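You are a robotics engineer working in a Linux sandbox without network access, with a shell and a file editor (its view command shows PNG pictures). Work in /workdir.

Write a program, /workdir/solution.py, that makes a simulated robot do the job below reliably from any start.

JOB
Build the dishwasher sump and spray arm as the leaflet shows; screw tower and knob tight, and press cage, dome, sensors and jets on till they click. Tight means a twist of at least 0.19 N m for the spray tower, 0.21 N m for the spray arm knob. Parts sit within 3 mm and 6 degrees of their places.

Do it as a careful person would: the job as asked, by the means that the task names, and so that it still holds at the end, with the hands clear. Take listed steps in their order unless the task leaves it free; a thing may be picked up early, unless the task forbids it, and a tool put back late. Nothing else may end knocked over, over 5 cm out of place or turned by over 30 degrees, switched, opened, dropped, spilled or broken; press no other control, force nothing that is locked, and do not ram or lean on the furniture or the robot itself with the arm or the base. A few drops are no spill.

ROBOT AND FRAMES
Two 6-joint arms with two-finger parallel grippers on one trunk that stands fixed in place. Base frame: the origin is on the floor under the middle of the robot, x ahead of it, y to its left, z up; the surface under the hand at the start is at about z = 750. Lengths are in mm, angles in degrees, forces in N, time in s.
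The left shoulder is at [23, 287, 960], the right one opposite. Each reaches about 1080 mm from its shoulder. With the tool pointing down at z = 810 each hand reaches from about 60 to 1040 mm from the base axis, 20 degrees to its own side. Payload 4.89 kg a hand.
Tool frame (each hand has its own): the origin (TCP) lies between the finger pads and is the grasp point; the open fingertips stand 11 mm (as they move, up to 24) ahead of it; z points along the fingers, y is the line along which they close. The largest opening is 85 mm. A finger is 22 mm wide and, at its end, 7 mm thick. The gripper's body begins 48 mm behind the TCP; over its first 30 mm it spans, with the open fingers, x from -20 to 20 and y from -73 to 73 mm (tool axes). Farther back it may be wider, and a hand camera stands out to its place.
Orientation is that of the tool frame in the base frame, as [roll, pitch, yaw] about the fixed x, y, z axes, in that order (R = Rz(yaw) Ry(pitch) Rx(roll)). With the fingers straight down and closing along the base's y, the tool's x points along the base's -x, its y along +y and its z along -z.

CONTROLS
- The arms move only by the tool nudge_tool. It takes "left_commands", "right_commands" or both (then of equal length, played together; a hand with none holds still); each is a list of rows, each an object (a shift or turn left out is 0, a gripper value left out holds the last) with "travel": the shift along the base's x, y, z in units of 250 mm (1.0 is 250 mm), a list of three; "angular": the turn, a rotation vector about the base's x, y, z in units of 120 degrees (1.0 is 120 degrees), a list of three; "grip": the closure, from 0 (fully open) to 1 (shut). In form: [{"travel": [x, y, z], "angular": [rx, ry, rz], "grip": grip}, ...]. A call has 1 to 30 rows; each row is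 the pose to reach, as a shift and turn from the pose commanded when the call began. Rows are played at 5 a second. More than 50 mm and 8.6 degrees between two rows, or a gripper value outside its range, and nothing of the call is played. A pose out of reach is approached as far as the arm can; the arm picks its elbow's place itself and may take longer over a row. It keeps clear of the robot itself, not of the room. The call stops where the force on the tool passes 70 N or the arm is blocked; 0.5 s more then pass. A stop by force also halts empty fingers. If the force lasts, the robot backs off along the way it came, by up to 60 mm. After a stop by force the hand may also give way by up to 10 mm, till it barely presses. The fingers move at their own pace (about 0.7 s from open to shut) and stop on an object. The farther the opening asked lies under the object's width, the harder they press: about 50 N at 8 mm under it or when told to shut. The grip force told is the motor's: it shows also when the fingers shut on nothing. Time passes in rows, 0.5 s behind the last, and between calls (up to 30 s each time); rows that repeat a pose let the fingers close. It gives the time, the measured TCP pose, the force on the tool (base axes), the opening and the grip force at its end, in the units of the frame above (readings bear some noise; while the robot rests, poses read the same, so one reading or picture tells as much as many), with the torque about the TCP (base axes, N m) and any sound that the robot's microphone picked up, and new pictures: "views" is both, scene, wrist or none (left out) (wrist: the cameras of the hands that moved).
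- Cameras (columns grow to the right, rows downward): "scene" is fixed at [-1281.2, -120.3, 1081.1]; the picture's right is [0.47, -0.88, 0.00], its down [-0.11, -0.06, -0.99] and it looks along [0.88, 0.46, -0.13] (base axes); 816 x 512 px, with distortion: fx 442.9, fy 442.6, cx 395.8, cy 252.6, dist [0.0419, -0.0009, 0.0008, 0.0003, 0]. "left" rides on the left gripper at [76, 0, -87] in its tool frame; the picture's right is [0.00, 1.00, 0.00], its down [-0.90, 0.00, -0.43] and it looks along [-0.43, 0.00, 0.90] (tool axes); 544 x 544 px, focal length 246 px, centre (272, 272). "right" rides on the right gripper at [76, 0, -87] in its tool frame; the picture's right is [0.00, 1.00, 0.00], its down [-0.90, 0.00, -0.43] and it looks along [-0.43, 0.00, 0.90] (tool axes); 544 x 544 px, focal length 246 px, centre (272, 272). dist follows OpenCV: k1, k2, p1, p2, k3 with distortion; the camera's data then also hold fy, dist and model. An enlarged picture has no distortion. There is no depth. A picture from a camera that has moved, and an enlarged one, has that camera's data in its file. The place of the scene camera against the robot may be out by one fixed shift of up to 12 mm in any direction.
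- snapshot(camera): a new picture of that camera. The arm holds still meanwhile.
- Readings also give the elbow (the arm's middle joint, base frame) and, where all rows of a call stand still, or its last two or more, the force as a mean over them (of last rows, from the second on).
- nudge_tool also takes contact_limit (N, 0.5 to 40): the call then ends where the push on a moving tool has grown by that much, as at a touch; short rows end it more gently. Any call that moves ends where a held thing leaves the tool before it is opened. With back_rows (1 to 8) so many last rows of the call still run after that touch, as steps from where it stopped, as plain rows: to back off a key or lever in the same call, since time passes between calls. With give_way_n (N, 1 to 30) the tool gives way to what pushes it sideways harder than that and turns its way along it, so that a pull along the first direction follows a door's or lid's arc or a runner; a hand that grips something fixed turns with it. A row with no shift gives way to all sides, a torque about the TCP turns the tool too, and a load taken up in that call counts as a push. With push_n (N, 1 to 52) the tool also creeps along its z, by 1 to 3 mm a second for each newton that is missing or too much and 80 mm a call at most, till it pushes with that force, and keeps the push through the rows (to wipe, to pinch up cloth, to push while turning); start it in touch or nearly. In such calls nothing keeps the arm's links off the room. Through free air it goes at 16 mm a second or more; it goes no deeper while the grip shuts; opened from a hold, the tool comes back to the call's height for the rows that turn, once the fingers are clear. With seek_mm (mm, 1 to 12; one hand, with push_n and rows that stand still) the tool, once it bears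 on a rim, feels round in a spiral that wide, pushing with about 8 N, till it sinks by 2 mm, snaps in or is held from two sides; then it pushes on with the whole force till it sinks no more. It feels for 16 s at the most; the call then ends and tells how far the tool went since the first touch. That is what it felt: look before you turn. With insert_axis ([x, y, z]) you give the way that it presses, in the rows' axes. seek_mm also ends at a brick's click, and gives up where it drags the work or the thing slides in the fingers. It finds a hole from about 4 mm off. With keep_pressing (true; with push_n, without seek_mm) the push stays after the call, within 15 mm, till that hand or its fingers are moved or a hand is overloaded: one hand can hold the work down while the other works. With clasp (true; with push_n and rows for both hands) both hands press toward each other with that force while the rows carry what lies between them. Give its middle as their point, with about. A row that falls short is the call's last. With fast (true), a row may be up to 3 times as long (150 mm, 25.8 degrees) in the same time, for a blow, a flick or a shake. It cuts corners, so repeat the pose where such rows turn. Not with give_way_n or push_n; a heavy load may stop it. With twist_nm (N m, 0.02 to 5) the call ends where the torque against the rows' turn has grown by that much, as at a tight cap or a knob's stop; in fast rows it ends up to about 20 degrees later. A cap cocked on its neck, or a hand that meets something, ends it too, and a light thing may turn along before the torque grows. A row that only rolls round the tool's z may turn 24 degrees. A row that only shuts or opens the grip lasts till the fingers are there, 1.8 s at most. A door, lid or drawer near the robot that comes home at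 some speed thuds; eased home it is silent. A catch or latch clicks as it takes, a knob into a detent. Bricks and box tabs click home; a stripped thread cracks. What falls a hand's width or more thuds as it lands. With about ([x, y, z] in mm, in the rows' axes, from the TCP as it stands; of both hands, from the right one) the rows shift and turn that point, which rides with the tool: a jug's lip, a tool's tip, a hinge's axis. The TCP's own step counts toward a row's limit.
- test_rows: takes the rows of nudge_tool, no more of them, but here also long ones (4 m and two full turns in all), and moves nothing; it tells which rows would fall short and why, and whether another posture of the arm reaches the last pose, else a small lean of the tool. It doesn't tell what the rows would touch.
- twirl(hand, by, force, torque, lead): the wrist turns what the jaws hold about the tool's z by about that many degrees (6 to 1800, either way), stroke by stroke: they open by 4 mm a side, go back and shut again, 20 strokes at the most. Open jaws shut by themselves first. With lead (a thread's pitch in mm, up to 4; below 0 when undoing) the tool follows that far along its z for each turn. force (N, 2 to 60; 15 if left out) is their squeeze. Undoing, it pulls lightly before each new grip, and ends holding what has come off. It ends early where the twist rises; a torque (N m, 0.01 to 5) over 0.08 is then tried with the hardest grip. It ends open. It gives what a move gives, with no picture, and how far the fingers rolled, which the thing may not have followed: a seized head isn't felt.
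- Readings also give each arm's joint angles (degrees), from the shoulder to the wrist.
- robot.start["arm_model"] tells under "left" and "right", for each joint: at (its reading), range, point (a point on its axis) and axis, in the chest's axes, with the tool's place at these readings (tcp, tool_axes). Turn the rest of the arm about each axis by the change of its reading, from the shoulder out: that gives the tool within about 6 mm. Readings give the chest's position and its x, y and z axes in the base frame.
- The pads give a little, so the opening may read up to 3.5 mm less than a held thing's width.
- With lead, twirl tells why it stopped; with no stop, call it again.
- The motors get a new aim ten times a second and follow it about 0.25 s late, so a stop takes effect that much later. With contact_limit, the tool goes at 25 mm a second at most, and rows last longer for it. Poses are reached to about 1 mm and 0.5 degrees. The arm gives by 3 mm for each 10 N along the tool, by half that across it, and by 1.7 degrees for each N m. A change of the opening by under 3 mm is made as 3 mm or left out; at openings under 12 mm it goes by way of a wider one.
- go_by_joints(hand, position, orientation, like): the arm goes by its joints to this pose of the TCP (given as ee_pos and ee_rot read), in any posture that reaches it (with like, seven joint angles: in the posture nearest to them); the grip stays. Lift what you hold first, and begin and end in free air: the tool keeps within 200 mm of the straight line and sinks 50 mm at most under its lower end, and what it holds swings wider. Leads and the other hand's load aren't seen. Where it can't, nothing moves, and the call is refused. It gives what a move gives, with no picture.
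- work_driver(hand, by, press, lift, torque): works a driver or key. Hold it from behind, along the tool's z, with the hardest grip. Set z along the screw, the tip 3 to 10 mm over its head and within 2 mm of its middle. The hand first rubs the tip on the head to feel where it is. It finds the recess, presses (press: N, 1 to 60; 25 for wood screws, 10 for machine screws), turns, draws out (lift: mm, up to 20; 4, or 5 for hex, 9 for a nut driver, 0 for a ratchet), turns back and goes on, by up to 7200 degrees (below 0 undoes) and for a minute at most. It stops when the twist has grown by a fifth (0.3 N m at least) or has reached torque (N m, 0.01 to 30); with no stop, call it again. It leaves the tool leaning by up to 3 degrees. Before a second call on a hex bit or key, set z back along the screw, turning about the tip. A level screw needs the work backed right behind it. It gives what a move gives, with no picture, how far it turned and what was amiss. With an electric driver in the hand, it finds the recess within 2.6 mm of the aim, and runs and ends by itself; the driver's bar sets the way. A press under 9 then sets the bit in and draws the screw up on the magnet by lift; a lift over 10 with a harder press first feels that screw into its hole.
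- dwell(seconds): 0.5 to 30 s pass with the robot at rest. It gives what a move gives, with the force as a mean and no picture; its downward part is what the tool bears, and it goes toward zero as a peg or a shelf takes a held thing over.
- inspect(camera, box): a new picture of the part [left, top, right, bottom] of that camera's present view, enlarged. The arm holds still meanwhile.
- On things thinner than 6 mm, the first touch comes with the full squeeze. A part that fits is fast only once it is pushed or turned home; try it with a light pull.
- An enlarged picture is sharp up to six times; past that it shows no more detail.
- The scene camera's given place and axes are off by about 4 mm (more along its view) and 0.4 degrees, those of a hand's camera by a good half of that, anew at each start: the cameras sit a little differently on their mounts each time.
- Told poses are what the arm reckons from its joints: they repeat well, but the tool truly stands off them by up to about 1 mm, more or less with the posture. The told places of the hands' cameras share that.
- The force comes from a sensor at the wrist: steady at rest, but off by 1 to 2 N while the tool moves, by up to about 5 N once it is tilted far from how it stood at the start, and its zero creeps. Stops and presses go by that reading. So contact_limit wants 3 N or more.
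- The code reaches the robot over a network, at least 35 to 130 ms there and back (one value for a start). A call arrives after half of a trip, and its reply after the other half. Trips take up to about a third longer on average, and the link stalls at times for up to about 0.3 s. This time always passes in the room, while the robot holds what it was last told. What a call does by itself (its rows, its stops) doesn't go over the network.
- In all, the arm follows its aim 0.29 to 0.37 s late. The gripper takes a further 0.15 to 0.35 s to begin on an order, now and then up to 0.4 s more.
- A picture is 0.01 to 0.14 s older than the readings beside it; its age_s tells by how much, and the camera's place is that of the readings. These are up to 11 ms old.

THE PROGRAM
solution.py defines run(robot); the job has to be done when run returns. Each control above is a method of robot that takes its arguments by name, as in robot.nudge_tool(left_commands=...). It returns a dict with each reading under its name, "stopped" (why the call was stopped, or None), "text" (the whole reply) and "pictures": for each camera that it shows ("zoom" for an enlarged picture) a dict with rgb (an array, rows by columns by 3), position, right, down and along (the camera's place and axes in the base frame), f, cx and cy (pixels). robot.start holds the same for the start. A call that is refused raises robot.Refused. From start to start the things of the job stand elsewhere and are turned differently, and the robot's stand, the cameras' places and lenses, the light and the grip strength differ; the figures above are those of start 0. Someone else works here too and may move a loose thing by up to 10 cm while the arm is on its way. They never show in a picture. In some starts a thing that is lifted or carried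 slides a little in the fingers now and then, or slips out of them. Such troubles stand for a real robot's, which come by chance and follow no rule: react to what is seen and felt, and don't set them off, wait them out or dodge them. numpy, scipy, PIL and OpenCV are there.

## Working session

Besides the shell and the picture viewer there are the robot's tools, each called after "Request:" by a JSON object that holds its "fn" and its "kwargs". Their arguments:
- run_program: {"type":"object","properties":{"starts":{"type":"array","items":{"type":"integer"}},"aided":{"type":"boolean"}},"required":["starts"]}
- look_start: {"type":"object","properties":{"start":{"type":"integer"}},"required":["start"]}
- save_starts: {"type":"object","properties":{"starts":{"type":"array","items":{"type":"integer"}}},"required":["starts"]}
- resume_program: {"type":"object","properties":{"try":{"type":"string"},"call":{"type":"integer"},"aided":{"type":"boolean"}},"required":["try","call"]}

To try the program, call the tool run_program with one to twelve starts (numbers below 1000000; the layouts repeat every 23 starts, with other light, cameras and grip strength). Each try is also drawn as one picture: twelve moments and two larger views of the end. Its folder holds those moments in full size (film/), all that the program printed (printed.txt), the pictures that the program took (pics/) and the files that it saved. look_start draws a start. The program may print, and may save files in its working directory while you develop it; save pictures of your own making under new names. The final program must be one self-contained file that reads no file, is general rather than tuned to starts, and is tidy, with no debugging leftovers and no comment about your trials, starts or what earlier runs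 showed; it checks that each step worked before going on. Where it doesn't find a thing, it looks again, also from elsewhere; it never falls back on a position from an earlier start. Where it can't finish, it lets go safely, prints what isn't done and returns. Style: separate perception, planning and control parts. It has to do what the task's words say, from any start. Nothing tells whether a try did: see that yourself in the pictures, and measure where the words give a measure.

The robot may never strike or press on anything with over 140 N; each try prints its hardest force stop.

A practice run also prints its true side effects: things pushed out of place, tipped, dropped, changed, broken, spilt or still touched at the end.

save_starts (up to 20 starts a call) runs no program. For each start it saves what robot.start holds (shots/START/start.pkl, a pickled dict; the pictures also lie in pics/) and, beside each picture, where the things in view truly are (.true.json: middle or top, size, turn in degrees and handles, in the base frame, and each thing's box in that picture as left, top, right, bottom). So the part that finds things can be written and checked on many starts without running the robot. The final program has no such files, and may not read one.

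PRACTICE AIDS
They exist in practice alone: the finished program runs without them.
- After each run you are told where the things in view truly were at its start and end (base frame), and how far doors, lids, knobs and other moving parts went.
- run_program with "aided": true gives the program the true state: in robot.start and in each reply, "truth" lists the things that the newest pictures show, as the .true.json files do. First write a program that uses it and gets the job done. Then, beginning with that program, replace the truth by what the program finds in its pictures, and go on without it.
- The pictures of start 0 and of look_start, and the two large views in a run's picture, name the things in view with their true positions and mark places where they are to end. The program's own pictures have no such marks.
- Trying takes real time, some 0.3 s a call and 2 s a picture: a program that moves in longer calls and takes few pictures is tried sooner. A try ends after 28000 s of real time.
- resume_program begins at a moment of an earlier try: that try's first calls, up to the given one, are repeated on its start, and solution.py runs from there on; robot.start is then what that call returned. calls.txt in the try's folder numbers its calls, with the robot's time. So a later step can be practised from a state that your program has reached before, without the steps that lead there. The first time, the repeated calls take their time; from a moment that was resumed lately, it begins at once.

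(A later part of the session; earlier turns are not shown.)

```bash
cd /workdir; cat src/c_perception.py
```

```text
from b_models import *  # DEV
# ======================================================================================
# Perception
# ======================================================================================


class Camera:
    """A hand's camera. Its mount (pose in the tool frame) is refined from pictures."""

    def __init__(self, picture, tool):
        told = np.eye(4)
        told[:3] = np.column_stack([picture[key] for key in ("right", "down", "along", "position")])
        told[:3, :3] = Rotation.from_matrix(told[:3, :3]).as_matrix()
        self.mount = inverse(tool) @ told
        self.focal = picture["f"]
        self.size = picture["rgb"].shape[0]
        self.grey = np.full(3, 0.55)


class View:
    """A picture of a hand's camera, with the pose and the opening of the hand at that moment."""

    def __init__(self, picture, camera, tool, opening):
        self.camera, self.tool, self.opening = camera, tool, opening
        self.rgb = picture["rgb"]
        self.focal, self.centre = picture["f"], np.array([picture["cx"], picture["cy"]]) - 0.5
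        blur = max(0.8, 0.25 * self.focal / camera.focal)
        self.smooth = cv2.GaussianBlur(self.rgb.astype(np.float32) / 255, (0, 0), blur)
        self.lab = cv2.cvtColor(self.smooth, cv2.COLOR_RGB2Lab) * np.float32([1, 1.3, 1.3])
        self.clear = np.ones(self.rgb.shape[:2], np.uint8)
        for corners in corners_of(hand_boxes(opening)[:7]):
            outline = cv2.convexHull(self.project(carry(tool, corners)).round().astype(np.int32))
            cv2.fillConvexPoly(self.clear, outline, 0)
        margin = 2 * round(3 * self.focal / camera.focal) + 1
        self.clear = cv2.erode(self.clear, np.ones((margin, margin), np.uint8), borderValue=0)
        self.maps = {}

    @property
    def pose(self):
        return self.tool @ self.camera.mount

    @property
    def eye(self):
        return origin(self.pose)

    def depth(self, points):
        return (points - self.eye) @ self.pose[:3, 2]

    def project(self, points):
        pose = self.pose
        local = (np.reshape(points, (-1, 3)) - pose[:3, 3]) @ pose[:3, :3]
        pixels = self.centre + self.focal * local[:, :2] / np.maximum(local[:, 2:], 1)
        return pixels.reshape(*np.shape(points)[:-1], 2)

    def rays(self, pixels):
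        slopes = (np.asarray(pixels, float) - self.centre) / self.focal
        return np.concatenate([slopes, np.ones_like(slopes[..., :1])], axis=-1) @ self.pose[:3, :3].T

    def on_level(self, pixels, height):
        """Where the rays through pixels meet a level plane."""
        rays = self.rays(pixels)
        return self.eye + rays * (height - self.eye[2]) / np.minimum(rays[..., 2:], -1e-3)

    def shows(self, points, screens=()):
        """Which points are in the picture, and behind neither the hand nor one of the given bodies."""
        pixels = self.project(points)
        shown = ((pixels > 0) & (pixels < len(self.rgb) - 1)).all(axis=-1)
        shown[shown] = self.clear[tuple(pixels[shown].round().astype(int).T[::-1])] > 0
        for body in screens:
            shown[shown] = ~body.hides(points[shown], self.eye)
        return shown

    def edge_map(self, blur):
        """Per pixel: the edge's strength times cosine and sine of twice its angle, and whether it is in clear view."""
        blur = 2 ** (round(2 * math.log2(max(blur, 0.7))) / 2)
        if blur not in self.maps:
            lab = cv2.GaussianBlur(self.lab, (0, 0), blur)
            dx, dy = (cv2.Sobel(lab, cv2.CV_32F, *order) * math.hypot(blur, 0.8) / 8 for order in ((1, 0), (0, 1)))
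            xx, yy, xy = (dx * dx).sum(axis=2), (dy * dy).sum(axis=2), (dx * dy).sum(axis=2)
            scale = self.clear / (xx + yy + 2.0)
            self.maps[blur] = np.dstack([(xx - yy) * scale, 2 * xy * scale, self.clear]).astype(np.float32)
        return self.maps[blur]

    def likeness(self, colour):
        """Per pixel, from 0 to 1: how well it suits a colour of the palette, and better than wood does."""
        if colour not in self.maps:
            logs = np.log(self.smooth / np.float32(self.camera.grey) + 0.06)
            red, blue, light = logs[..., 0] - logs[..., 1], logs[..., 2] - logs[..., 1], logs.mean(axis=2)
            own, wood = (
                np.exp(-0.5 * (((red - r) ** 2 + (blue - b) ** 2) / spread ** 2
                               + (light - np.clip(light, dark, bright)) ** 2 / 0.2 ** 2))
                for r, b, spread, dark, bright in (PALETTE[colour], PALETTE["wood"]))
            self.maps[colour] = own / (own + (colour != "wood") * wood + 0.05)
        return self.maps[colour]

    def weave(self, point):
        """Per pixel, from 0 to 1: how much it looks like a mesh that is as far away as a point."""
        scale = self.focal / self.depth(point)
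        light = np.log(self.smooth.mean(axis=2) + 0.03)
        light = cv2.GaussianBlur(light, (0, 0), 0.7 * scale) - cv2.GaussianBlur(light, (0, 0), 2.5 * scale)
        least = cv2.cornerMinEigenVal(light, round(10 * scale)) * scale ** 2
        return np.clip(12 * np.sqrt(np.maximum(least, 0)) - 0.2, 0, 1) * self.likeness("mesh")


def sample(image, pixels):
    """The image's values at any array of pixel positions."""
    count = pixels.size // 2
    flat = np.zeros((count // 1024 + 1, 1024, 2), np.float32)
    flat.reshape(-1, 2)[:count] = pixels.reshape(-1, 2)
    values = cv2.remap(image, flat, None, cv2.INTER_LINEAR, borderMode=cv2.BORDER_REPLICATE)
    return values.reshape(-1, *image.shape[2:])[:count].reshape(pixels.shape[:-1] + image.shape[2:])


def visible_edges(body, view, others):
    """The body's edges that the view shows, in the body's frame."""
    points, tangents = body.shape.edges(carry(inverse(body.pose), view.eye))
    shown = view.shows(carry(body.pose, points), {body, *others})
    return points[shown], tangents[shown]


def match_edges(view, points, tangents, reach):
    """Seeks an edge of the picture within `reach` mm across each model edge.

    Gives the directions of search (base frame), how far along them the edge lies, and its contrast.
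    """
    across = unit(np.cross(tangents, points - view.eye))
    pixel = float(np.median(view.depth(points))) / view.focal
    step = max(0.5 * pixel, reach / 24)
    count = math.ceil(max(reach, 1.5 * pixel) / step) + 2
    offsets = np.arange(-count, count + 1) * step
    start = view.project(points)
    pace = view.project(points + across) - start
    profile = sample(view.lab, start[:, None] + offsets[None, :, None] * pace[:, None])
    contrast = np.linalg.norm(profile[:, 2:] - profile[:, :-2], axis=-1) * max(pixel, 0.2, step) / step
    before, middle, after = contrast[:, :-2], contrast[:, 1:-1], contrast[:, 2:]
    nearness = np.exp(-(offsets[2:-2] / offsets[-3]) ** 2)
    merit = np.where((middle >= before) & (middle >= after), np.sqrt(middle) * nearness, 0)
    best = np.arange(len(points)), merit.argmax(axis=1)
    bend = np.minimum(before[best] - 2 * middle[best] + after[best], -1e-6)
    distance = offsets[2:-2][best[1]] + step * np.clip(0.5 * (before[best] - after[best]) / bend, -0.5, 0.5)
    return across, distance, np.where(merit[best] > 0, middle[best], 0)


def align(body, views, freedom, reaches, others=(), axes=np.eye(3), riders=(), camera=None):
    """Moves the body, with those that ride on it, till their edges lie on those of the pictures.

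    `freedom` tells how far the pose may be off, along and about `axes` (0 holds it);
    `reaches` are the shrinking widths of the search. A given camera's mount is fitted too.
    """
    group = [body, *riders]
    spread = np.hstack([freedom, (3, 3, 3, 0.4, 0.4, 0.4) if camera else np.zeros(6)])
    moved = np.zeros(12)
    for round_, reach in enumerate(reaches):
        if round_ % 3 == 0:
            edges = [(view, member, *visible_edges(member, view, [*group, *others]))
                     for view in views for member in group]
        slopes, gaps, weights = [np.zeros((0, 12))], [np.zeros(0)], [np.zeros(0)]
        for view, member, points, tangents in edges:
            if len(points) < 5:
                continue
            points = carry(member.pose, points)
            across, distance, contrast = match_edges(view, points, tangents @ member.pose[:3, :3].T, reach)
            mount = view.tool[:3, :3]
            slopes.append(np.hstack([
                across @ axes, np.radians(np.cross(points - body.middle, across)) @ axes,
                -across @ mount, -np.radians(np.cross(points - view.eye, across)) @ mount]))
            gaps.append(distance)
            weights.append(np.clip(contrast / 6 - 0.15, 0, 1))
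        slopes, gaps, weights = np.vstack(slopes) * spread, np.hstack(gaps), np.hstack(weights)
        step = np.zeros(12)
        for _ in range(4):
            trust = weights / (1 + ((gaps - slopes @ step) / max(0.15, reach / 4)) ** 2) / max(0.5, reach) ** 2
            step = np.linalg.solve(slopes.T @ (slopes * trust[:, None]) + np.eye(12),
                                   slopes.T @ (trust * gaps) - moved)
        moved += step
        step *= spread
        motion = shift(axes @ step[:3]) @ turn(axes @ step[3:6], body.middle)
        for member in group:
            member.pose = motion @ member.pose
        if camera:
            camera.mount = shift(step[6:9]) @ turn(step[9:], origin(camera.mount)) @ camera.mount


def grid(reach, step):
    """Level offsets that fill a disc."""
    line_ = np.arange(-(reach // step), reach // step + 1) * step
    offsets = np.array([(x, y, 0.0) for x in line_ for y in line_])
    return offsets[np.linalg.norm(offsets, axis=1) <= reach]


def thinned(count, *arrays):
    keep = np.linspace(0, len(arrays[0]) - 1, min(count, len(arrays[0]))).astype(int)
    return [array[keep] for array in arrays]


def edge_support(view, points, tangents, offsets, tolerance):
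    """For each offset of some model edges: the mean support by the picture's edges, and the share in view."""
    moved = offsets[:, None] + points
    start = view.project(moved)
    dx, dy = np.moveaxis(unit(view.project(moved + tangents) - start), -1, 0)
    blur = tolerance * view.focal / max(float(np.median(view.depth(moved))), 60)
    cosine, sine, clear = np.moveaxis(sample(view.edge_map(blur), start), -1, 0)
    share = clear.mean(axis=1)
    return (cosine * (dy * dy - dx * dx) - 2 * sine * dx * dy).mean(axis=1) / np.maximum(share, 0.6), share


def peaks(scores, places, count, distance):
    """Indices of the best scores whose places lie apart."""
    found, free = [], np.ones(len(scores), bool)
    while free.any() and len(found) < count:
        found.append(int(np.where(free, scores, -np.inf).argmax()))
        free &= np.linalg.norm(places - places[found[-1]], axis=1) > distance
    return found


def find_housing(view, table):
    """The housing in a view, and how well it fits: first its rim, then the turn that suits its ports."""
    centre = view.eye * (1, 1, 0) + Z * table
    offsets = grid(600, 6)
    rim, _ = edge_support(view, *circle(centre + Z * 43, 107, 12), offsets, 2.5)
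    found = []
    for index in peaks(rim, offsets, 3, 60):
        body = Body(HOUSING, shift(centre + offsets[index]))
        points, tangents = thinned(400, *HOUSING.edges(carry(inverse(body.pose), view.eye)))
        tops = points[:, 2] > 42
        nearby = grid(6, 3)
        trials = [(pose, edge_support(view, carry(pose, points[tops]), tangents[tops] @ pose[:3, :3].T, nearby, 1.5)[0])
                  for pose in (body.pose @ turn(Z * yaw) for yaw in range(0, 360, 4))]
        pose, support = max(trials, key=lambda trial: trial[1].max())
        body.pose = shift(nearby[support.argmax()]) @ pose
        align(body, [view], (10, 10, 5, 0, 0, 5), (4, 3, 3, 2, 2, 1.5))
        points, tangents = visible_edges(body, view, ())
        if len(points) > 100:
            support, _ = edge_support(view, carry(body.pose, points), tangents @ body.pose[:3, :3].T, np.zeros((1, 3)), 0.7)
            found.append((support[0], body))
    return max(found, key=lambda pair: pair[0], default=(0, None))


def visible_faces(body, view, others):
    """Points of the body's surface that face the camera, and their colours."""
    points, normals = body.points, body.shape.normals @ body.pose[:3, :3].T
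    facing = ((normals * unit(view.eye - points)).sum(axis=1) > 0.35) & view.shows(points)
    points, colours = thinned(250, points[facing], body.shape.colours[facing])
    shown = view.shows(points, {body, *others})
    return points[shown], colours[shown]


def colour_support(view, points, colours, offsets):
    """For each offset of some coloured points: how well the picture's colours suit them."""
    pixels = view.project(offsets[:, None] + points)
    return sum(sample(view.likeness(colour), pixels[:, colours == colour]).sum(axis=1)
               for colour in set(colours)) / len(colours)


def supports(body, view, others, offsets, tolerance, within=math.inf, count=400):
    """For each offset of a body: the support by the view's edges and by its colours, from 0 to 1.

    Only what lies `within` that distance of the body's axis counts.
    """
    edges, tangents = visible_edges(body, view, others)
    near = np.hypot(*edges[:, :2].T) < within
    edges, tangents = thinned(count, edges[near], tangents[near])
    faces, colours = visible_faces(body, view, others)
    near = np.hypot(*carry(inverse(body.pose), faces)[:, :2].T) < within
    faces, colours = thinned(count // 2, faces[near], colours[near])
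    if len(edges) < 20 or len(faces) < 8:
        return np.zeros((2, len(offsets)))
    return np.array([edge_support(view, carry(body.pose, edges), tangents @ body.pose[:3, :3].T, offsets, tolerance)[0],
                     colour_support(view, faces, colours, offsets)])


def match(body, view, others=(), tolerance=0.4):
    """How well a view shows a body at its pose, from 0 to 1."""
    return float(np.prod(supports(body, view, others, np.zeros((1, 3)), tolerance)))


def presence(body, view, others=()):
    """Like `match`, for a part that is known to be there: where its edges fit well, glare may spoil its colour."""
    edges, colours = supports(body, view, others, np.zeros((1, 3)), 0.4)[:, 0]
    return float(edges * max(colours, min(0.6, 4 * (edges - 0.45))))


def evidence(body, view, others, tolerance):
    """The support by a view's edges summed over a body's edges, so that hiding some of them gains nothing."""
    edges, tangents = visible_edges(body, view, others)
    if len(edges) < 20:
        return 0
    support, _ = edge_support(view, carry(body.pose, edges), tangents @ body.pose[:3, :3].T, np.zeros((1, 3)), tolerance)
    return len(edges) * (support[0] - 0.2)


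def stands_out(body, view, others):
    """Whether a body has outlines of its own in a view, in all directions, and not just those of other bodies."""
    points, tangents = body.shape.edges(carry(inverse(body.pose), view.eye))
    points, tangents = carry(body.pose, points), tangents @ body.pose[:3, :3].T
    taken = [view.project(carry(other.pose, visible_edges(other, view, ())[0])) for other in others
             if np.linalg.norm(other.middle - body.middle) < other.shape.reach + body.shape.reach + 30]
    gaps = cKDTree(np.vstack([(-1e4, -1e4), *taken])).query(view.project(points))[0]
    front = ~body.hides(points, view.eye)
    own = front & view.shows(points, others) & (gaps > 2.5 * view.focal / view.depth(body.middle))
    sectors = np.degrees(np.arctan2(*(view.project(points + tangents) - view.project(points)).T)) % 180 // 45
    weakest = min((edge_support(view, points[chosen], tangents[chosen], np.zeros((1, 3)), 0.5)[0][0]
                   for chosen in own & (sectors == np.arange(4)[:, None]) if chosen.sum() > 8), default=0)
    return own.sum() > 0.35 * front.sum() and weakest > 0.08


def rest_poses(shape, tilts):
    """Poses of a shape on a level top, with its middle over the origin, for given tilts."""
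    poses = []
    for angle in tilts:
        pose = turn(Y * angle) @ shift(-shape.middle)
        pose = shift(-Z * carry(pose, shape.points)[:, 2].min()) @ pose
        yaws = range(0, 360, 12) if shape.wide or angle % 180 else (0,)
        poses += [turn(Z * yaw) @ pose for yaw in yaws]
    return poses


def orient(body, views, period, others=()):
    """Turns a body about its own axis to where it suits the views best."""
    step = min(8, 200 / body.shape.radius)
    tolerance = step * body.shape.radius / 130 if body.shape.wide else 0.4
    poses = [body.pose @ turn(Z * angle) for angle in np.arange(-period / 2, period / 2, step)]
    score = match if body.shape.wide else evidence
    body.pose = max(poses, key=lambda pose: sum(score(Body(body.shape, pose), view, others, tolerance) for view in views))


def spot(kind, view, places, tilts, others=(), tries=3):
    """Seeks parts of a kind at some places of support. Gives pairs (score, body), the best first."""
    shape = kind.shape
    blur = 0.4 * min(shape.radius, 30) * view.focal / float(np.median(view.depth(places)))
    small = cv2.resize(view.likeness(shape.colour) * view.clear, None, fx=0.25, fy=0.25, interpolation=cv2.INTER_AREA)
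    middles = places + Z * min(shape.height / 2, shape.radius)
    tint = sample(cv2.GaussianBlur(small, (0, 0), blur / 4), (view.project(middles) - 1.5) / 4)
    places = places[(tint > (0.4 if shape.wide else 0.12)) & view.shows(middles)]
    tiles = np.unique(places[:, :2] // 120, axis=0, return_inverse=True)[1].ravel()
    trials = []
    for tile, pose in itertools.product(np.unique(tiles), rest_poses(shape, tilts)):
        inside = places[tiles == tile]
        centre = inside[np.linalg.norm(inside - inside.mean(axis=0), axis=1).argmin()]
        edges, colours = supports(Body(shape, shift(centre) @ pose), view, (), inside - centre,
                                  2 if shape.wide else 1, 60, 100)
        scores = colours * (edges + 0.5)
        trials += [(scores[index], shift(inside[index]) @ pose) for index in peaks(scores, inside, tries, 12)]
    if not trials:
        return []
    scores, poses = map(np.array, zip(*trials))
    marks = np.array([[0, 0, 0, 1], [0, 0, shape.height, 1], [30 * shape.wide, 0, 0, 1]]).T
    found = []
    for index in peaks(scores, (poses @ marks).reshape(len(poses), -1), tries, 10):
        body = Body(shape, poses[index])
        slant = 8 if 1 < tilt(body.pose) < 179 else 0
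        if shape.wide:
            orient(body, [view], 24, others)
        align(body, [view], (3, 3, 0, slant, slant, 5), (4, 3, 2, 1.5) if shape.wide else (2, 1.5), others)
        if kind.period and not shape.wide:
            orient(body, [view], kind.period, others)
        align(body, [view], (3, 3, 0, slant, slant, 5), (1.5, 1, 1, 0.7), others)
        found.append((match(body, view, others), body))
    return sorted(found, key=lambda pair: -pair[0])


def spot_aslant(shape, views, centre, reach):
    """Seeks a wide part that rests at any slant near a place of the table, by breeding poses. Gives (score, body)."""
    random, top = np.random.default_rng(), Z * 500
    points, tangents = shape.edges(top)
    outer = ~shape.hides(points, top)
    model = *thinned(90, points[outer], tangents[outer]), *thinned(50, shape.points[shape.normals[:, 2] > 0.9])
    fills = [view.clear * (view.weave(centre + 50 * Z) if shape.colour == "mesh" else view.likeness(shape.colour))
             for view in views]

    def rate(turns, places, tolerance):
        points, tangents, faces = (array @ turns.inv().as_matrix() for array in model)
        return (turns.apply(Z)[:, 2] > 0.4) * np.prod([
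            sample(fill, view.project(faces + places[:, None])).mean(axis=1)
            * np.clip(3 * (turns.apply(Z) * unit(view.eye - places)).sum(axis=1) - 0.5, 0, 1)
            * np.maximum(edge_support(view, points, tangents, places, tolerance)[0] + 0.3, 0)
            for view, fill in zip(views, fills)], axis=0)

    found = []
    for _ in range(24):
        turns = Rotation.from_euler("zxy", random.normal(0, (3, 0.4, 25 / shape.radius), (2000, 3)))
        places = centre + random.uniform((-reach, -reach, 10), (reach, reach, 100), (2000, 3))
        for tolerance in np.linspace(8, 2, 14):
            parents = np.repeat(np.argsort(-rate(turns, places, tolerance))[:20], 20)
            noise = random.normal(0, tolerance, (400, 6)) * (np.arange(400) % 20 > 0)[:, None]
            turns = turns[parents] * Rotation.from_rotvec(noise[:, :3] / np.ptp(shape.points, axis=0)[[1, 0, 0]].clip(50) * 1.5)
            places = places[parents] + noise[:, 3:]
        body = Body(shape, shift(places[0]))
        body.pose[:3, :3] = turns[0].as_matrix()
        align(body, views, (5, 5, 5, 8, 8, 8), (4, 3, 3, 2, 1.5, 1, 1, 0.7))
        found.append((rate(Rotation.from_matrix([body.pose[:3, :3]]), origin(body.pose)[None], 0.7)[0], body))
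    return sorted(found, key=lambda pair: -pair[0])


def overlap(first, second, view):
    """Whether one of two bodies covers much of the other in a view."""
    return any(front.hides(thinned(100, back.points)[0], view.eye).mean() > 0.4
               for front, back in ((first, second), (second, first)))


def find_tray(view, centre, yaw):
    """The tray near a place on the table, from its colour and then its edges; None if there is none."""
    places = centre + grid(230, 3) + Z * TRAY_FLOOR
    wooden = (sample(view.likeness("wood"), view.project(places)) > 0.6) & view.shows(places)
    if wooden.sum() < 2500:
        return None
    body = Body(TRAY, shift(*np.median(places[wooden], axis=0)[:2], centre[2]))
    rim = stacked([solid.edges(None, 8) for solid in TRAY.solids[1:]])
    points, tangents = (column[rim[0][:, 2] == TRAY_RIM] for column in rim)
    nearby = grid(36, 2.5)
    trials = [(pose, edge_support(view, carry(pose, points), tangents @ pose[:3, :3].T, nearby, 2)[0])
              for pose in (body.pose @ turn(Z * (yaw + angle)) for angle in range(-30, 31, 2))]
    pose, support = max(trials, key=lambda trial: trial[1].max())
    body.pose = shift(nearby[support.argmax()]) @ pose
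    align(body, [view], (3, 3, 0, 0, 0, 2), (3, 2, 1.5, 1.5, 1, 1))
    return body if match(body, view, tolerance=1) > 0.4 else None


def find_table_edge(view, frame):
    """The table's left edge as a pose whose y runs along it: the line where the bright top ends."""
    along = np.arange(BENCH_FRONT + 40, BENCH_BACK, 3)[:, None] * Y
    offsets = np.arange(-BENCH_WIDTH - 60, -BENCH_WIDTH + 90, 0.5)[:, None, None] * X
    trials = []
    for angle in np.arange(-12, 12.1, 0.5):
        pose = frame @ turn(Z * angle)
        inner, outer = (view.project(carry(pose, along + offsets + side * X)) for side in (1.5, -1.5))
        drop = np.clip(sample(view.lab[..., 0], inner) - sample(view.lab[..., 0], outer), -8, 8)
        plain = sample(view.likeness("white") * view.clear, inner) * (1 - sample(view.likeness("wood"), outer))
        scores = (drop * plain).mean(axis=1)
        trials.append((scores.max(), pose @ shift(offsets[scores.argmax(), 0])))
    score, pose = max(trials, key=lambda trial: trial[0])
    return pose if score > 2 else None


def calibrate(housing, views):
    """Fits the housing's pose and the camera's mount and white balance to views from several sides."""
    camera, fits = views[0].camera, []
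    pose, mount = housing.pose, camera.mount
    for offset in (np.zeros(3), *3 * ring(4)):
        housing.pose, camera.mount = pose, shift(offset) @ mount
        align(housing, views, (10, 10, 0, 0, 0, 5), (8, 6, 5, 4, 3, 3), camera=camera)
        align(housing, views, (3, 3, 3, 0, 0, 2), (3, 2, 2, 1.5, 1, 1, 0.7, 0.5, 0.5), camera=camera)
        camera.grey = np.median(np.vstack([sample(view.smooth, view.project(visible_faces(housing, view, ())[0]))
                                           for view in views]), axis=0)
        fits.append((min(match(housing, view) for view in views), housing.pose, camera.mount, camera.grey))
        if fits[-1][0] > 0.66:
            break
    score, housing.pose, camera.mount, camera.grey = max(fits, key=lambda fit: fit[0])
    return score


def follow(kind, body, view, others, play=2.5):
    """Fits a part at rest to a new view, and tells how well it shows there."""
    fallen = tilt(body.pose) > 1
    align(body, [view], (play, play, 0, 0, 0, 3 * (fallen or kind.period > 0)), (play, 1.5, 1, 1, 0.7, 0.5), others)
    return presence(body, view, others)


def pin_down(kind, body, views, others):
    """Fits a part in any attitude to two views. Its distance from the first is sought with the second."""
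    offsets = np.arange(-45, 45, 1.0)[:, None] * unit(body.middle - views[0].eye)
    edges, colours = supports(body, views[1], (), offsets, 1)
    body.pose = shift(offsets[(colours * (edges + 0.5)).argmax()]) @ body.pose
    align(body, views, (3, 3, 3, 8, 8, 8), (3, 3, 2, 2, 1.5, 1), others)
    if kind.period and not kind.shape.wide:
        orient(body, views, kind.period, others)
    align(body, views, (2, 2, 2, 4, 4, 4), (1, 1, 0.7, 0.5), others)
    return min(presence(body, view, others) for view in views)


def fit_in_hand(kind, view, guess):
    """The pose of a held part in the tool frame, which may have slid between the pads, and its score."""
    axes, pivot = view.tool[:3, :3], carry(view.tool @ guess, kind.shape.middle)
    offsets = grid(12, 1.5)[:, (0, 2, 1)] @ axes.T
    trials = []
    for angle in range(-24, 25, 6):
        pose = turn(axes[:, 1] * angle, pivot) @ view.tool @ guess
        edges, colours = supports(Body(kind.shape, pose), view, (), offsets, 0.8, 80, 150)
        scores = colours * (edges + 0.5) - 0.004 * np.linalg.norm(offsets, axis=1) - 0.002 * abs(angle)
        trials.append((scores.max(), shift(offsets[scores.argmax()]) @ pose))
    fits = []
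    for pose, bonus in ((view.tool @ guess, 0.05), (max(trials, key=lambda trial: trial[0])[1], 0)):
        body = Body(kind.shape, pose)
        align(body, [view], (2, 0.5, 2, 0.5, 4, 5 * bool(kind.period)), (2, 1.5, 1, 1, 0.7, 0.5, 0.4), axes=axes)
        fits.append((presence(body, view) + bonus, inverse(view.tool) @ body.pose))
    return max(fits, key=lambda fit: fit[0])


def seen_apart(shape, view, first, second):
    """How far a shape at two poses seems to be apart, across the line of sight."""
    points = thinned(100, shape.points[np.hypot(*shape.points[:, :2].T) < 80])[0]
    pixels = view.project(carry(first, points)) - view.project(carry(second, points))
    return float(np.linalg.norm(pixels, axis=1).mean() * view.depth(carry(first, shape.middle)) / view.focal)
```

```bash
cd /workdir; cat src/b_models.py
```

```text
from a_geometry import *  # DEV
# ======================================================================================
# Models of the things and of the hand
# ======================================================================================

WELL, BOSS, FLOAT_PIN, BALL_CUP = (0, -56), (0, 22), (-70, -22), (-68, 40)
HEAT_PORT, TURBIDITY_PORT = (72, -20), (68, 40)
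NIPPLES = (-175, -95, 95, 175)
BLADE_OUTLINE = ((14, 20), (70, 20), (196, 13.8), (206, 9.5), (210, 2.5))

# Colours against the housing's grey: log red/green, log blue/green, their spread, range of log brightness.
PALETTE = {
    "black": (0.03, -0.04, 0.14, -2.5, -0.75), "blue": (-0.39, 0.5, 0.2, -1.0, 0.1),
    "brass": (0.3, -0.85, 0.2, -1.2, 0.1), "brown": (0.5, -0.27, 0.13, -1.5, -0.3),
    "cream": (0.07, -0.2, 0.08, -0.3, 0.6), "gold": (0.27, -0.87, 0.17, -1.0, 0.1),
    "green": (-0.5, -0.44, 0.17, -1.2, 0.0), "grey": (-0.01, 0.0, 0.08, -0.8, 0.15),
    "mesh": (0.05, -0.07, 0.13, -1.2, -0.05), "orange": (0.65, -0.72, 0.17, -0.9, 0.1),
    "red": (1.15, -0.13, 0.25, -1.3, -0.2), "steel": (0.03, -0.03, 0.15, -1.0, 0.6),
    "teal": (-0.62, 0.02, 0.18, -1.3, -0.1), "white": (0.04, -0.04, 0.1, -0.1, 0.8),
    "wood": (0.29, -0.43, 0.1, -1.0, 0.1), "yellow": (0.14, -0.92, 0.18, -0.7, 0.3)}
PLAIN_COLOURS = ("black", "grey", "mesh", "white")

HOUSING = Shape(
    Lathe("grey", [(108, 30), (108, 42), (107.2, 43)], bore=(103.8, 35, 43)),
    Lathe("grey", [(27.5, 35), (27.5, 52.3), (26.8, 53)], WELL, (24.5, 35, 53)),
    Lathe("grey", [(22, 35), (22, 56), (21, 57)], BOSS, (18.6, 49, 57)),
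    Lathe("grey", [(3, 49), (3, 64.5), (1.6, 66)], BOSS),
    Lathe("grey", [(14.1, 35), (14.1, 47)], TURBIDITY_PORT, (10.9, 35, 47)),
    Lathe("grey", [(9.55, 35), (9.55, 47)], HEAT_PORT, (6.4, 35, 47)),
    Lathe("grey", [(16, 35), (16, 41), (13, 41), (13, 48), (12, 49)], BALL_CUP, (10, 43, 49)),
    Lathe("grey", [(18.5, 35), (18.5, 39), (15.5, 39), (15.5, 45), (14.7, 46)], FLOAT_PIN),
    Lathe("grey", [(4, 46), (4, 66.6), (2.6, 68)], FLOAT_PIN),
    step=3.0)

FLOAT = Shape(Lathe("yellow", [(12, 0), (13, 1), (13, 19), (12, 20)], bore=(4.5, 0, 20), chamfer=1.2))
BALL = Shape(Sphere("red", 9.5), step=1.5)
DOME = Shape(Lathe("green", [(17.5, 0), (18.5, 1.2), (18.5, 31), (16.9, 34), (0, 35)], bore=(16, 0, 31)))
CAGE = Shape(Lathe("white", [(16, 0), (16, 24), (15.2, 25)], bore=(13.4, 0, 22)))
HEAT_SENSOR = Shape(
    Lathe("brass", [(5, 0), (6, 1), (6, 4.8)]),
    Lathe("black", [(6, 4.8), (6, 6.6)]),
    Lathe("brass", [(6, 6.6), (6, 10)]),
    Lathe("brown", [(9, 10), (9, 23), (8, 24)]),
    *(block("steel", (x - 0.4, x + 0.4), (-2.4, 2.4), (24, 29)) for x in (-3, 3)),
    step=1.5)
TURBIDITY_SENSOR = Shape(
    Lathe("brass", [(9.5, 0), (10.5, 1), (10.5, 10)]),
    Lathe("black", [(14, 10), (14, 23), (13, 24)]),
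    block("white", (-7, 7), (-4.5, 4.5), (24, 31)))
SCREEN = Shape(
    Prism("mesh", np.vstack([42 * ring(40) - 37 * Y, 37.5 * ring(40) + 41 * Y])[:, :2], 0, 1.5,
          holes=((0, -37, 28), (0, 41, 22.6))),
    block("black", (-20, 20), (-1, 5), (1.5, 14)),
    step=3.0)
DIVERTER = Shape(
    Prism("cream", 18 * ring(36)[:, :2], 0, 3, holes=((12, 0, 4), (0, 0, 3.5))),
    Lathe("cream", [(7, 3), (7, 20), (6, 21)], bore=(3.5, 3, 21)))
TOWER = Shape(
    Lathe("black", [(27.5, 0), (27.5, 17), (26.7, 18), (19, 18), (19, 21.5), (15, 25), (15, 43), (14, 44),
                    (8, 44), (8, 77.3), (6.3, 79)], bore=(22.5, 0, 12)),
    step=2.5)
FINE_FILTER = Shape(
    Lathe("grey", [(23, 0), (23, 2)]),
    Lathe("mesh", [(23.7, 2), (23.7, 34)], bore=(21, 2, 34)),
    *(Lathe("white", [(24, low), (24, low + 5)], bore=(23.6, low, low + 5)) for low in (1, 29)),
    step=2.5)
COARSE_FILTER = Shape(
    Lathe("teal", [(19.3, 0), (20.5, 1.2), (20.5, 30), (27, 30), (27, 34), (26.2, 35)]),
    block("teal", (-20, 20), (-4, 4), (35, 49)),
    step=2.5)
BEARING_RING = Shape(
    Lathe("gold", [(14.3, 0), (15, 0.7), (15, 7.2), (14.3, 8)], bore=(8.5, 1, 8), chamfer=1.2), step=1.5)
SPRAY_ARM = Shape(
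    Lathe("grey", [(22, 0), (22, 17), (21, 18)], bore=(8.6, 0, 18)),
    *(Prism("grey", [(side * (x - inset), half * (y - inset)) for x, y in BLADE_OUTLINE for half in (-1, 1)], low, high)
      for side in (-1, 1) for inset, low, high in ((0, 3, 12), (2, 12, 14))),
    *(Lathe("grey", [(4.5, 14), (4.5, 19.8), (3.3, 21)], (x, 0), (2, 20.9, 21)) for x in NIPPLES),
    step=2.5)
KNOB = Shape(Lathe("white", [(16, 0), (16, 14.7), (14.7, 16)], bore=(8.2, 0, 11)))
ORANGE_JET, BLUE_JET = (Shape(Lathe(colour, [(8.5, 0), (8.5, 11.5), (4.5, 15)], bore=(4.7, 0, 9)), step=1.5)
                        for colour in ("orange", "blue"))

TRAY_SIZE, TRAY_FLOOR, TRAY_RIM = np.array([250.0, 238.0]), 8.0, 13.0
TRAY = Shape(
    block("wood", (-122, 122), (-116, 116), (0, TRAY_FLOOR)),
    *(block("wood", (side * 122, side * 125), (-119, 119), (0, TRAY_RIM)) for side in (-1, 1)),
    *(block("wood", (-122, 122), (side * 116, side * 119), (0, TRAY_RIM)) for side in (-1, 1)),
    step=4.0)
HOLDERS = {"left": (Shape(Lathe("wood", [(12.5, 0), (12.5, 4)], bore=(10, 0, 4))), (-92, -78)),
           "right": (Shape(Lathe("wood", [(10, 0), (10, 6)], bore=(7, 0, 6))), (0, -82))}
LEAFLET = Shape(block("white", (-260, 260), (0, 4), (0, 300)), step=8.0)

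# The bench, in the housing's frame: x to the right, y toward the leaflet.
TABLE_HEIGHT, DECK_HEIGHT = 750, 35
SIDES = {"left": -1, "right": 1}
TRAY_OFFSET, BENCH_WIDTH, BENCH_FRONT, BENCH_BACK = 260, 430, -190, 210
LEAFLET_LEAN, LEAFLET_GAP, WALL_GAP = 30, 52, 31


@dataclass(frozen=True)
class Hold:
    """Where the pads may bear on a part: its width there, and from which height to which."""
    width: float
    low: float
    high: float
    closing: float = None       # the direction to close along, unless the part is round there
    at: tuple = (0, 0)


@dataclass(frozen=True, eq=False)
class Kind:
    """A kind of part: how it is held and how it is fitted."""
    name: str
    shape: Shape
    holds: tuple
    place: tuple                # of its foot when it is home
    entry: float                # how high over that place it first meets its guide
    rest: float = 0             # how high over that place it rests till it is pressed or screwed
    fit: str = "loose"          # or "push", "click", "screw" or "jet"
    period: float = 0           # the turn after which it looks the same; 0 if it is round
    press: tuple = None         # height of the face to press on, the fingers' opening and direction of closing
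    pitch: float = 0
    twist: float = 0            # at which it counts as tight, in N m
    lead: float = 0             # how far it is seated short of its final heading
    top: float = math.inf       # what stands over this height is too slight to be in the way

    @property
    def thread(self):
        """The angle that it turns through from its rest to its place."""
        return 360 * self.rest / self.pitch

    @property
    def solid(self):
        return self.shape.points[self.shape.points[:, 2] <= self.top]


KINDS = {kind.name: kind for kind in (
    Kind("float", FLOAT, (Hold(26, 1, 19),), (*FLOAT_PIN, 46), 22),
    Kind("ball", BALL, (Hold(19, 3.5, 9.5),), (*BALL_CUP, 43), 6),
    Kind("dome", DOME, (Hold(37, 2, 31),), (*FLOAT_PIN, 39.2), 29, 2.5, "click", press=(35, 0, 0)),
    Kind("cage", CAGE, (Hold(32, 2, 24),), (*BALL_CUP, 41.8), 21, 2.5, "click", press=(25, 0, 0)),
    Kind("heat sensor", HEAT_SENSOR, (Hold(18, 10.5, 23),), (*HEAT_PORT, 37.3), 10, 1.5, "click",
         period=180, press=(24, 7, 90), top=24),
    Kind("turbidity sensor", TURBIDITY_SENSOR, (Hold(28, 10.5, 23),), (*TURBIDITY_PORT, 37.3), 10, 2.5, "click",
         period=180, press=(31, 0, 0)),
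    Kind("screen", SCREEN, (Hold(40, 2, 14, 0, (0, 2)),), (0, -19, 35.5), 22, period=360),
    Kind("diverter disc", DIVERTER, (Hold(14, 4, 20),), (*BOSS, 49.3), 17, period=360),
    Kind("tower", TOWER, (Hold(30, 25.5, 43),), (*BOSS, 49), 22, 7, "screw", pitch=2.4, twist=0.19),
    Kind("fine filter", FINE_FILTER, (Hold(48, 2, 34),), (*WELL, 36), 17, 9, "push", press=(34, 38, 0)),
    Kind("coarse filter", COARSE_FILTER, (Hold(8, 36, 49, 90), Hold(41, 2, 28)), (*WELL, 40), 30, 0, "push",
         period=180, press=(49, 0, 0)),
    Kind("bearing ring", BEARING_RING, (Hold(30, 0, 7.4),), (*BOSS, 93), 35),
    Kind("spray arm", SPRAY_ARM, (Hold(44, 0, 17, 90),), (*BOSS, 101), 27, period=180, lead=100),
    Kind("knob", KNOB, (Hold(32, 6, 14.7),), (*BOSS, 119), 9, 8, "screw", pitch=2, twist=0.21),
    Kind("orange jet", ORANGE_JET, (Hold(17, 0, 11.5),), (175, 0, 14), 7, 1, "jet", press=(15, 0, 0)),
    Kind("blue jet", BLUE_JET, (Hold(17, 0, 11.5),), (95, 0, 14), 7, 1, "jet", press=(15, 0, 0)))}

BLADE_HOLD = Hold(34.5, 3, 14, 90, (135, 0))

FULL_OPENING = 85.0
LINK_RADII, TRUNK_RADIUS = np.array([70, 60, 50]), 150
TRAVEL_HEIGHT, STROKE, SHOVE = 90, 150, 60
PARKING = {"left": (350, 480, 1050), "right": (380, -420, 1050)}
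FINGERS_DOWN = turn(Y * 180)


def fingertip(opening):
    """How far the fingertips stand ahead of the tool's origin."""
    return math.sqrt(57.15 ** 2 - (opening / 2 - 5.4) ** 2) - 32.4


def hand_boxes(opening):
    """The hand as boxes in the tool frame: rows of (x, y, z) ranges. The first two are the pads."""
    gap, tip = opening / 2, fingertip(opening)
    finger = [((-11, 11), (gap, gap + 7), (tip - 37, tip)),
              ((-11, 11), (gap + 7, gap + 14), (tip - 45, tip - 6)),
              ((-19, 19), (gap, min(gap + 40, 76)), (-48, tip - 42))]
    boxes = [(xs, sorted(side * y for y in ys), zs) for xs, ys, zs in finger for side in (-1, 1)]
    boxes += [((-20, 20), (-75, 75), (-98, -48)), ((-38, 38), (-38, 38), (-240, -98)),
              ((-55, -37), (-18, 18), (-122, -82)), ((37, 98), (-15, 15), (-125, -80))]
    return np.array(boxes, float)


def corners_of(boxes):
    return boxes[:, (0, 1, 2), list(itertools.product((0, 1), repeat=3))]
```

```bash
cd /workdir; cat build.py; cat dev_log.py; cat show.py; cat t21.py; cat exp_drop.py
```

```text
"""build.py [dev [TRY CALL]] -> solution.py"""
import sys,glob
dev=len(sys.argv)>1
out=[]
for f in sorted(glob.glob('/workdir/src/[a-z]_*.py')):
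    t=''.join(l for l in open(f) if '# DEV' not in l or (dev and l.lstrip().startswith('note('))).strip('\n')
    out.append(t)
AUTO=[a for a in sys.argv[2:] if a.endswith('.py')]; sys.argv=[a for a in sys.argv if a not in AUTO]
if dev: out.append(f"RESUME = {list(zip(sys.argv[2::2],map(int,sys.argv[3::2]))) or None}\n"+open('/workdir/dev_log.py').read())
out+=[open(a).read() for a in AUTO]
open('/workdir/solution.py','w').write('\n\n\n'.join(out).rstrip('\n')+'\n')
import pickle, time, os
np.set_printoptions(precision=1, suppress=True, linewidth=250)
DEV = dict(job=None, calls=0, pending=None, n=0, t=0)
def _fmt(x):
    if isinstance(x, (float, np.floating)): return f'{x:.2f}'
    if isinstance(x, (tuple, list)): return '(' + ' '.join(map(_fmt, x)) + ')'
    return str(x)
_print = print
def print(*a, quiet=False):
    with open('notes.txt', 'a') as f: _print(*a, file=f)
    if not quiet and not str(a[0]).endswith('looking again'): _print(*a)
def note(*things): print(f'  [{DEV["calls"]} p{DEV["n"]}]', *map(_fmt, things), quiet=True)
def _state(job):
    sc = job.scene
    return dict(H=sc.housing.pose, frame=sc.frame, wall=sc.wall, back=sc.back, trays={k: b.pose for k, b in sc.trays.items()},
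        holders=[(k, b.pose) for k, b in zip(sc.trays, sc.holders)], busy=set(job.busy),
        parts=[(p.state, p.body and p.body.pose, p.mount, p.turned) for p in sc.parts],
        cams={k: (h.camera.mount, h.camera.grey, h.aim) for k, h in job.hands.items()},
        held={k: (w.part and sc.parts.index(w.part), w.grip and vars(w.grip), w.seen) for k, w in job.workers.items()})
def _restore(job, S):
    job.use_scene(Scene(Body(HOUSING, S['frame']))); sc = job.scene; sc.housing.pose = S['H']; sc.wall = S['wall']; job.busy = S['busy']
    sc.trays = {k: Body(TRAY, p) for k, p in S['trays'].items()}; sc.holders = [Body(HOLDERS[k][0], p) for k, p in S['holders']]
    for p, (st, pose, mount, turned) in zip(sc.parts, S['parts']):
        p.state, p.body, p.mount, p.turned = st, None if pose is None else Body(p.kind.shape, pose), mount, turned
    sc.back = S.get('back') or carry(inverse(sc.frame), sc.arm.body.middle)[1] + LEAFLET_GAP
    for k, (m, g, aim) in S['cams'].items(): h = job.hands[k]; h.camera.mount, h.camera.grey, h.aim = m, g, aim
def _flush():
    if DEV['pending'] is None: return
    v, side = DEV['pending']; DEV['pending'] = None; job = DEV['job']
    if not job.scene: return
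    with open('views.pkl', 'ab') as f:
        pickle.dump(dict(n=DEV['n'], call=DEV['calls'], side=side, tool=v.tool, opening=v.opening, mount=v.camera.mount, grey=v.camera.grey, state=_state(job), truth=DEV.get('truth'),
            pic=dict(jpg=cv2.imencode('.jpg', v.rgb[..., ::-1], [1, 95])[1], f=v.focal, cx=v.centre[0] + .5, cy=v.centre[1] + .5)), f)
class _Robot:
    def __init__(s, r):
        s.r = r; s.start = r.start; s.Refused = r.Refused
        global RESUME
        if RESUME:
            now = r.dwell(seconds=0.5)
            RESUME = min(RESUME, key=lambda c: sum(np.linalg.norm(origin(v[2]) - now[k + '_ee_pos']) for k, v in pickle.load(open(f'/workdir/runs/{c[0]}/state{c[1]}.pkl', 'rb'))['cams'].items()))
            first = pickle.load(open(f'/workdir/runs/{RESUME[0]}/start.pkl', 'rb')); DEV['calls'] = RESUME[1] + 1; note('resumed', RESUME)
            s.start = {**first, **{k: v for k, v in now.items() if k.startswith(('left_', 'right_'))}}
        pickle.dump(s.start, open('start.pkl', 'wb'))
    def __getattr__(s, name):
        def call(**k):
            _flush(); DEV['calls'] += 1; rep = getattr(s.r, name)(**k)
            if 'truth' in rep:
                DEV['truth'] = rep['truth']; T = {t['name']: t for t in rep['truth']}; h = T.get('sump housing'); DEV['h'] = h = h or DEV.get('h')
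                ys = {n[-5:]: round(wrap(T[n]['yaw'] - h['yaw'])) for n in ('spray tower', 'spray arm knob', 'lower spray arm') if h and n in T and T[n]['centre'][2] > 830}
                if any(DEV.setdefault('ys', {}).get(k) != v for k, v in ys.items()): DEV['ys'].update(ys); note('TRUE', ys, h['yaw'])
            if name != 'inspect':
                DEV['t'] = rep.get('t', 0)
                for l in rep['text'].split('\n'):
                    if not l.startswith(('t:', 'left_', 'right_', 'chest', 'head pan')) and 'joints allow' not in l and 'as much as was asked' not in l and 'amount asked' not in l and l.strip(): note('>>', l[:230])
            return rep
        return call
_look = Hand.look
def look(self, *a):
    v = _look(self, *a); DEV['n'] += 1; DEV['pending'] = (v, self.side); return v
Hand.look = look
_init = Job.__init__
def init(self, robot): DEV['job'] = self; _init(self, robot)
Job.__init__ = init
_persist = Job.persist
def persist(self, what, step, *a):
    if RESUME and (what == 'looking over the bench' or (a and isinstance(a[0], Part) and (a[0].state == 'done' or a[0].state == 'seated' and a[0].kind.fit == 'jet')) or (what.startswith('making room') and self.scene.arm.state != 'loose') or (a and isinstance(a[0], list) and a[0][0].state == 'done')): return
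    print(f'== {what} call {DEV["calls"]} t {DEV["t"]} cpu {time.process_time():.0f}', quiet=True)
    pickle.dump(_state(self), open(f'state{DEV["calls"]}.pkl', 'wb'))
    return _persist(self, what, step, *a)
Job.persist = persist
_set_up = Job.set_up
def set_up(self):
    if not RESUME: return _set_up(self)
    _restore(self, pickle.load(open(f'/workdir/runs/{RESUME[0]}/state{RESUME[1]}.pkl', 'rb')))
Job.set_up = set_up
_run = run
def run(robot):
    try: _run(_Robot(robot))
    finally: _flush(); print('calls', DEV['calls'], 't', DEV['t'], 'cpu', round(time.process_time()))
"""show.py RUN n1 n2 ... : overlays of logged views -> tmp/o.png"""
from vis import *
from d_scene import *
import sys,glob
def load_views(run):
    f=open(glob.glob(f'/workdir/runs/{run}*/views.pkl')[0],'rb'); V={}
    while True:
        try: l=pickle.load(f)
        except EOFError: return V
        V[l['n']]=l
def scene_of(S):
    sc=Scene(Body(HOUSING,S['frame'])); sc.housing.pose=S['H']; sc.wall=S['wall']
    sc.trays={k:Body(TRAY,p) for k,p in S['trays'].items()}; sc.holders=[Body(HOLDERS[k][0],p) for k,p in S['holders']]
    for p,(st,pose,mount,turned) in zip(sc.parts,S['parts']): p.state,p.body,p.mount=st,None if pose is None else Body(p.kind.shape,pose),mount
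    return sc
def get(l):
    l['pic']['rgb']=cv2.imdecode(l['pic']['jpg'],1)[...,::-1].copy(); return view_of(l),scene_of(l['state'])
if __name__=='__main__':
    V=load_views(sys.argv[1]); ims=[]; args=[a for a in sys.argv[2:] if a[0]!='-']; ns=[]
    for a in args: ns+=list(range(int(a.split(':')[0]),int(a.split(':')[-1])+1))
    ns=[n for n in ns if n in V]
    for n in ns:
        v,sc=get(V[n]); ims.append(bgr(v) if '-r' in sys.argv else overlay(v,[b for b in sc.bodies() if v.depth(b.middle)>20],1,flip=True))
    sheet(ims,'tmp/o.png',min(len(ims),3 if len(ims)<=6 else 4),500 if len(ims)<=6 else 380,ns)
"""t21.py RUN name n... : crops round a part, raw and overlay"""
from show import *
V=load_views(sys.argv[1]); A=[];B=[]
ns=list(map(int,sys.argv[3:]))
for n in ns:
    v,sc=get(V[n]); c=[p.body for p in sc.parts if p.kind.name==sys.argv[2] and p.body]; b=min(c,key=lambda b:np.linalg.norm(v.project(b.middle)-272))
    c=v.project(b.middle); h=1.35*b.shape.reach*v.focal/v.depth(b.middle); s=370/(2*h)
    M=np.array([[-s,0,185+s*c[0]],[0,-s,185+s*c[1]]]); im=cv2.warpAffine(v.rgb[...,::-1],M,(370,370),flags=cv2.INTER_CUBIC); A.append(im.copy())
    p,t=visible_edges(b,v,sc.bodies(b))
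    for u,w in v.project(carry(b.pose,p))@M[:,:2].T+M[:,2]: cv2.circle(im,(int(u*16),int(w*16)),14,(255,0,255),-1,cv2.LINE_AA,4)
    B.append(im); print(n,np.round(supports(b,v,sc.bodies(b),np.zeros((1,3)),0.4),2).ravel())
sheet(A+B,'tmp/o.png',len(A),370,ns*2)
import random as _random
_travel = Worker.travel
_DROP = {}
def travel(self, target, opening=None):
    part, hand, sc = self.part, self.hand, self.scene
    if 'rng' not in _DROP:
        rng = _DROP['rng'] = _random.Random(round(float(origin(sc.frame).sum()) * 100))
        small = [i for i, p in enumerate(sc.parts) if not p.kind.shape.wide]
        _DROP['which'] = set(rng.sample(small, DROPS)) | {i for i, p in enumerate(sc.parts) if p.kind.shape.wide and rng.random() < WIDE}
        note('will drop', [sc.parts[i].kind.name for i in sorted(_DROP['which'])])
    if part and sc.parts.index(part) in _DROP['which'] and np.linalg.norm((origin(target) - origin(hand.aim))[:2]) > 80:
        _DROP['which'].remove(sc.parts.index(part))
        way = self.planner.route(hand.aim, target, hand.opening, part.body)
        poses = [q for a, b in zip([hand.aim, *way], way) for q in hand.linkage.between(a, b, 30, 8) + [b]]
        k = _DROP['rng'].randint(4, min(len(poses) - 1, 18))
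        poses = (poses + [poses[-1]] * 3)[:k + 3]
        rows = hand.commands(poses)
        for row in rows[hand.side + '_commands'][k - 1:]: row['grip'] = float(np.clip(1 - (self.grip.width + 10) / 85, 0, 1))
        reply = hand.robot.nudge_tool(**rows); hand.read(reply); hand.aim = hand.pose
        hand.set_opening(0)
        note('DROPPED', part.kind.name, k, carry(inverse(sc.frame), origin(hand.pose)))
        _DROP['watch'] = [part.kind.name, 2]
        self.check_load()
    return _travel(self, target, opening)
Worker.travel = travel
_look2 = Hand.look
def look(self, *a):
    v = _look2(self, *a); w = _DROP.get('watch')
    if w and w[1]:
        key = {'ball': 'check ball', 'float': 'overfill', 'spray arm': 'lower spray arm', 'bearing ring': 'bearing'}.get(w[0], w[0].split()[0])
        T = [(t['name'], carry(inverse(DEV['job'].scene.frame), np.array(t['centre'])), t.get('tilt')) for t in DEV.get('truth') or [] if key in t['name']]
        note('LANDED', T); w[1] -= 1
    return v
Hand.look = look
_persist2 = Job.persist
def persist(self, what, step, *a):
    try: return _persist2(self, what, step, *a)
    except Failure as f:
        if not (a and isinstance(a[0], Part)) or a[0] in (self.scene.arm, *self.scene.jets) or a[0].kind.name in ('tower', 'knob') or a[0].state == 'held': raise
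        print('SKIPPED', what, f); a[0].state = 'skipped'; a[0].mount = None
Job.persist = persist
Job.TRIES = 6
DROPS, WIDE = 4, 0.6
```

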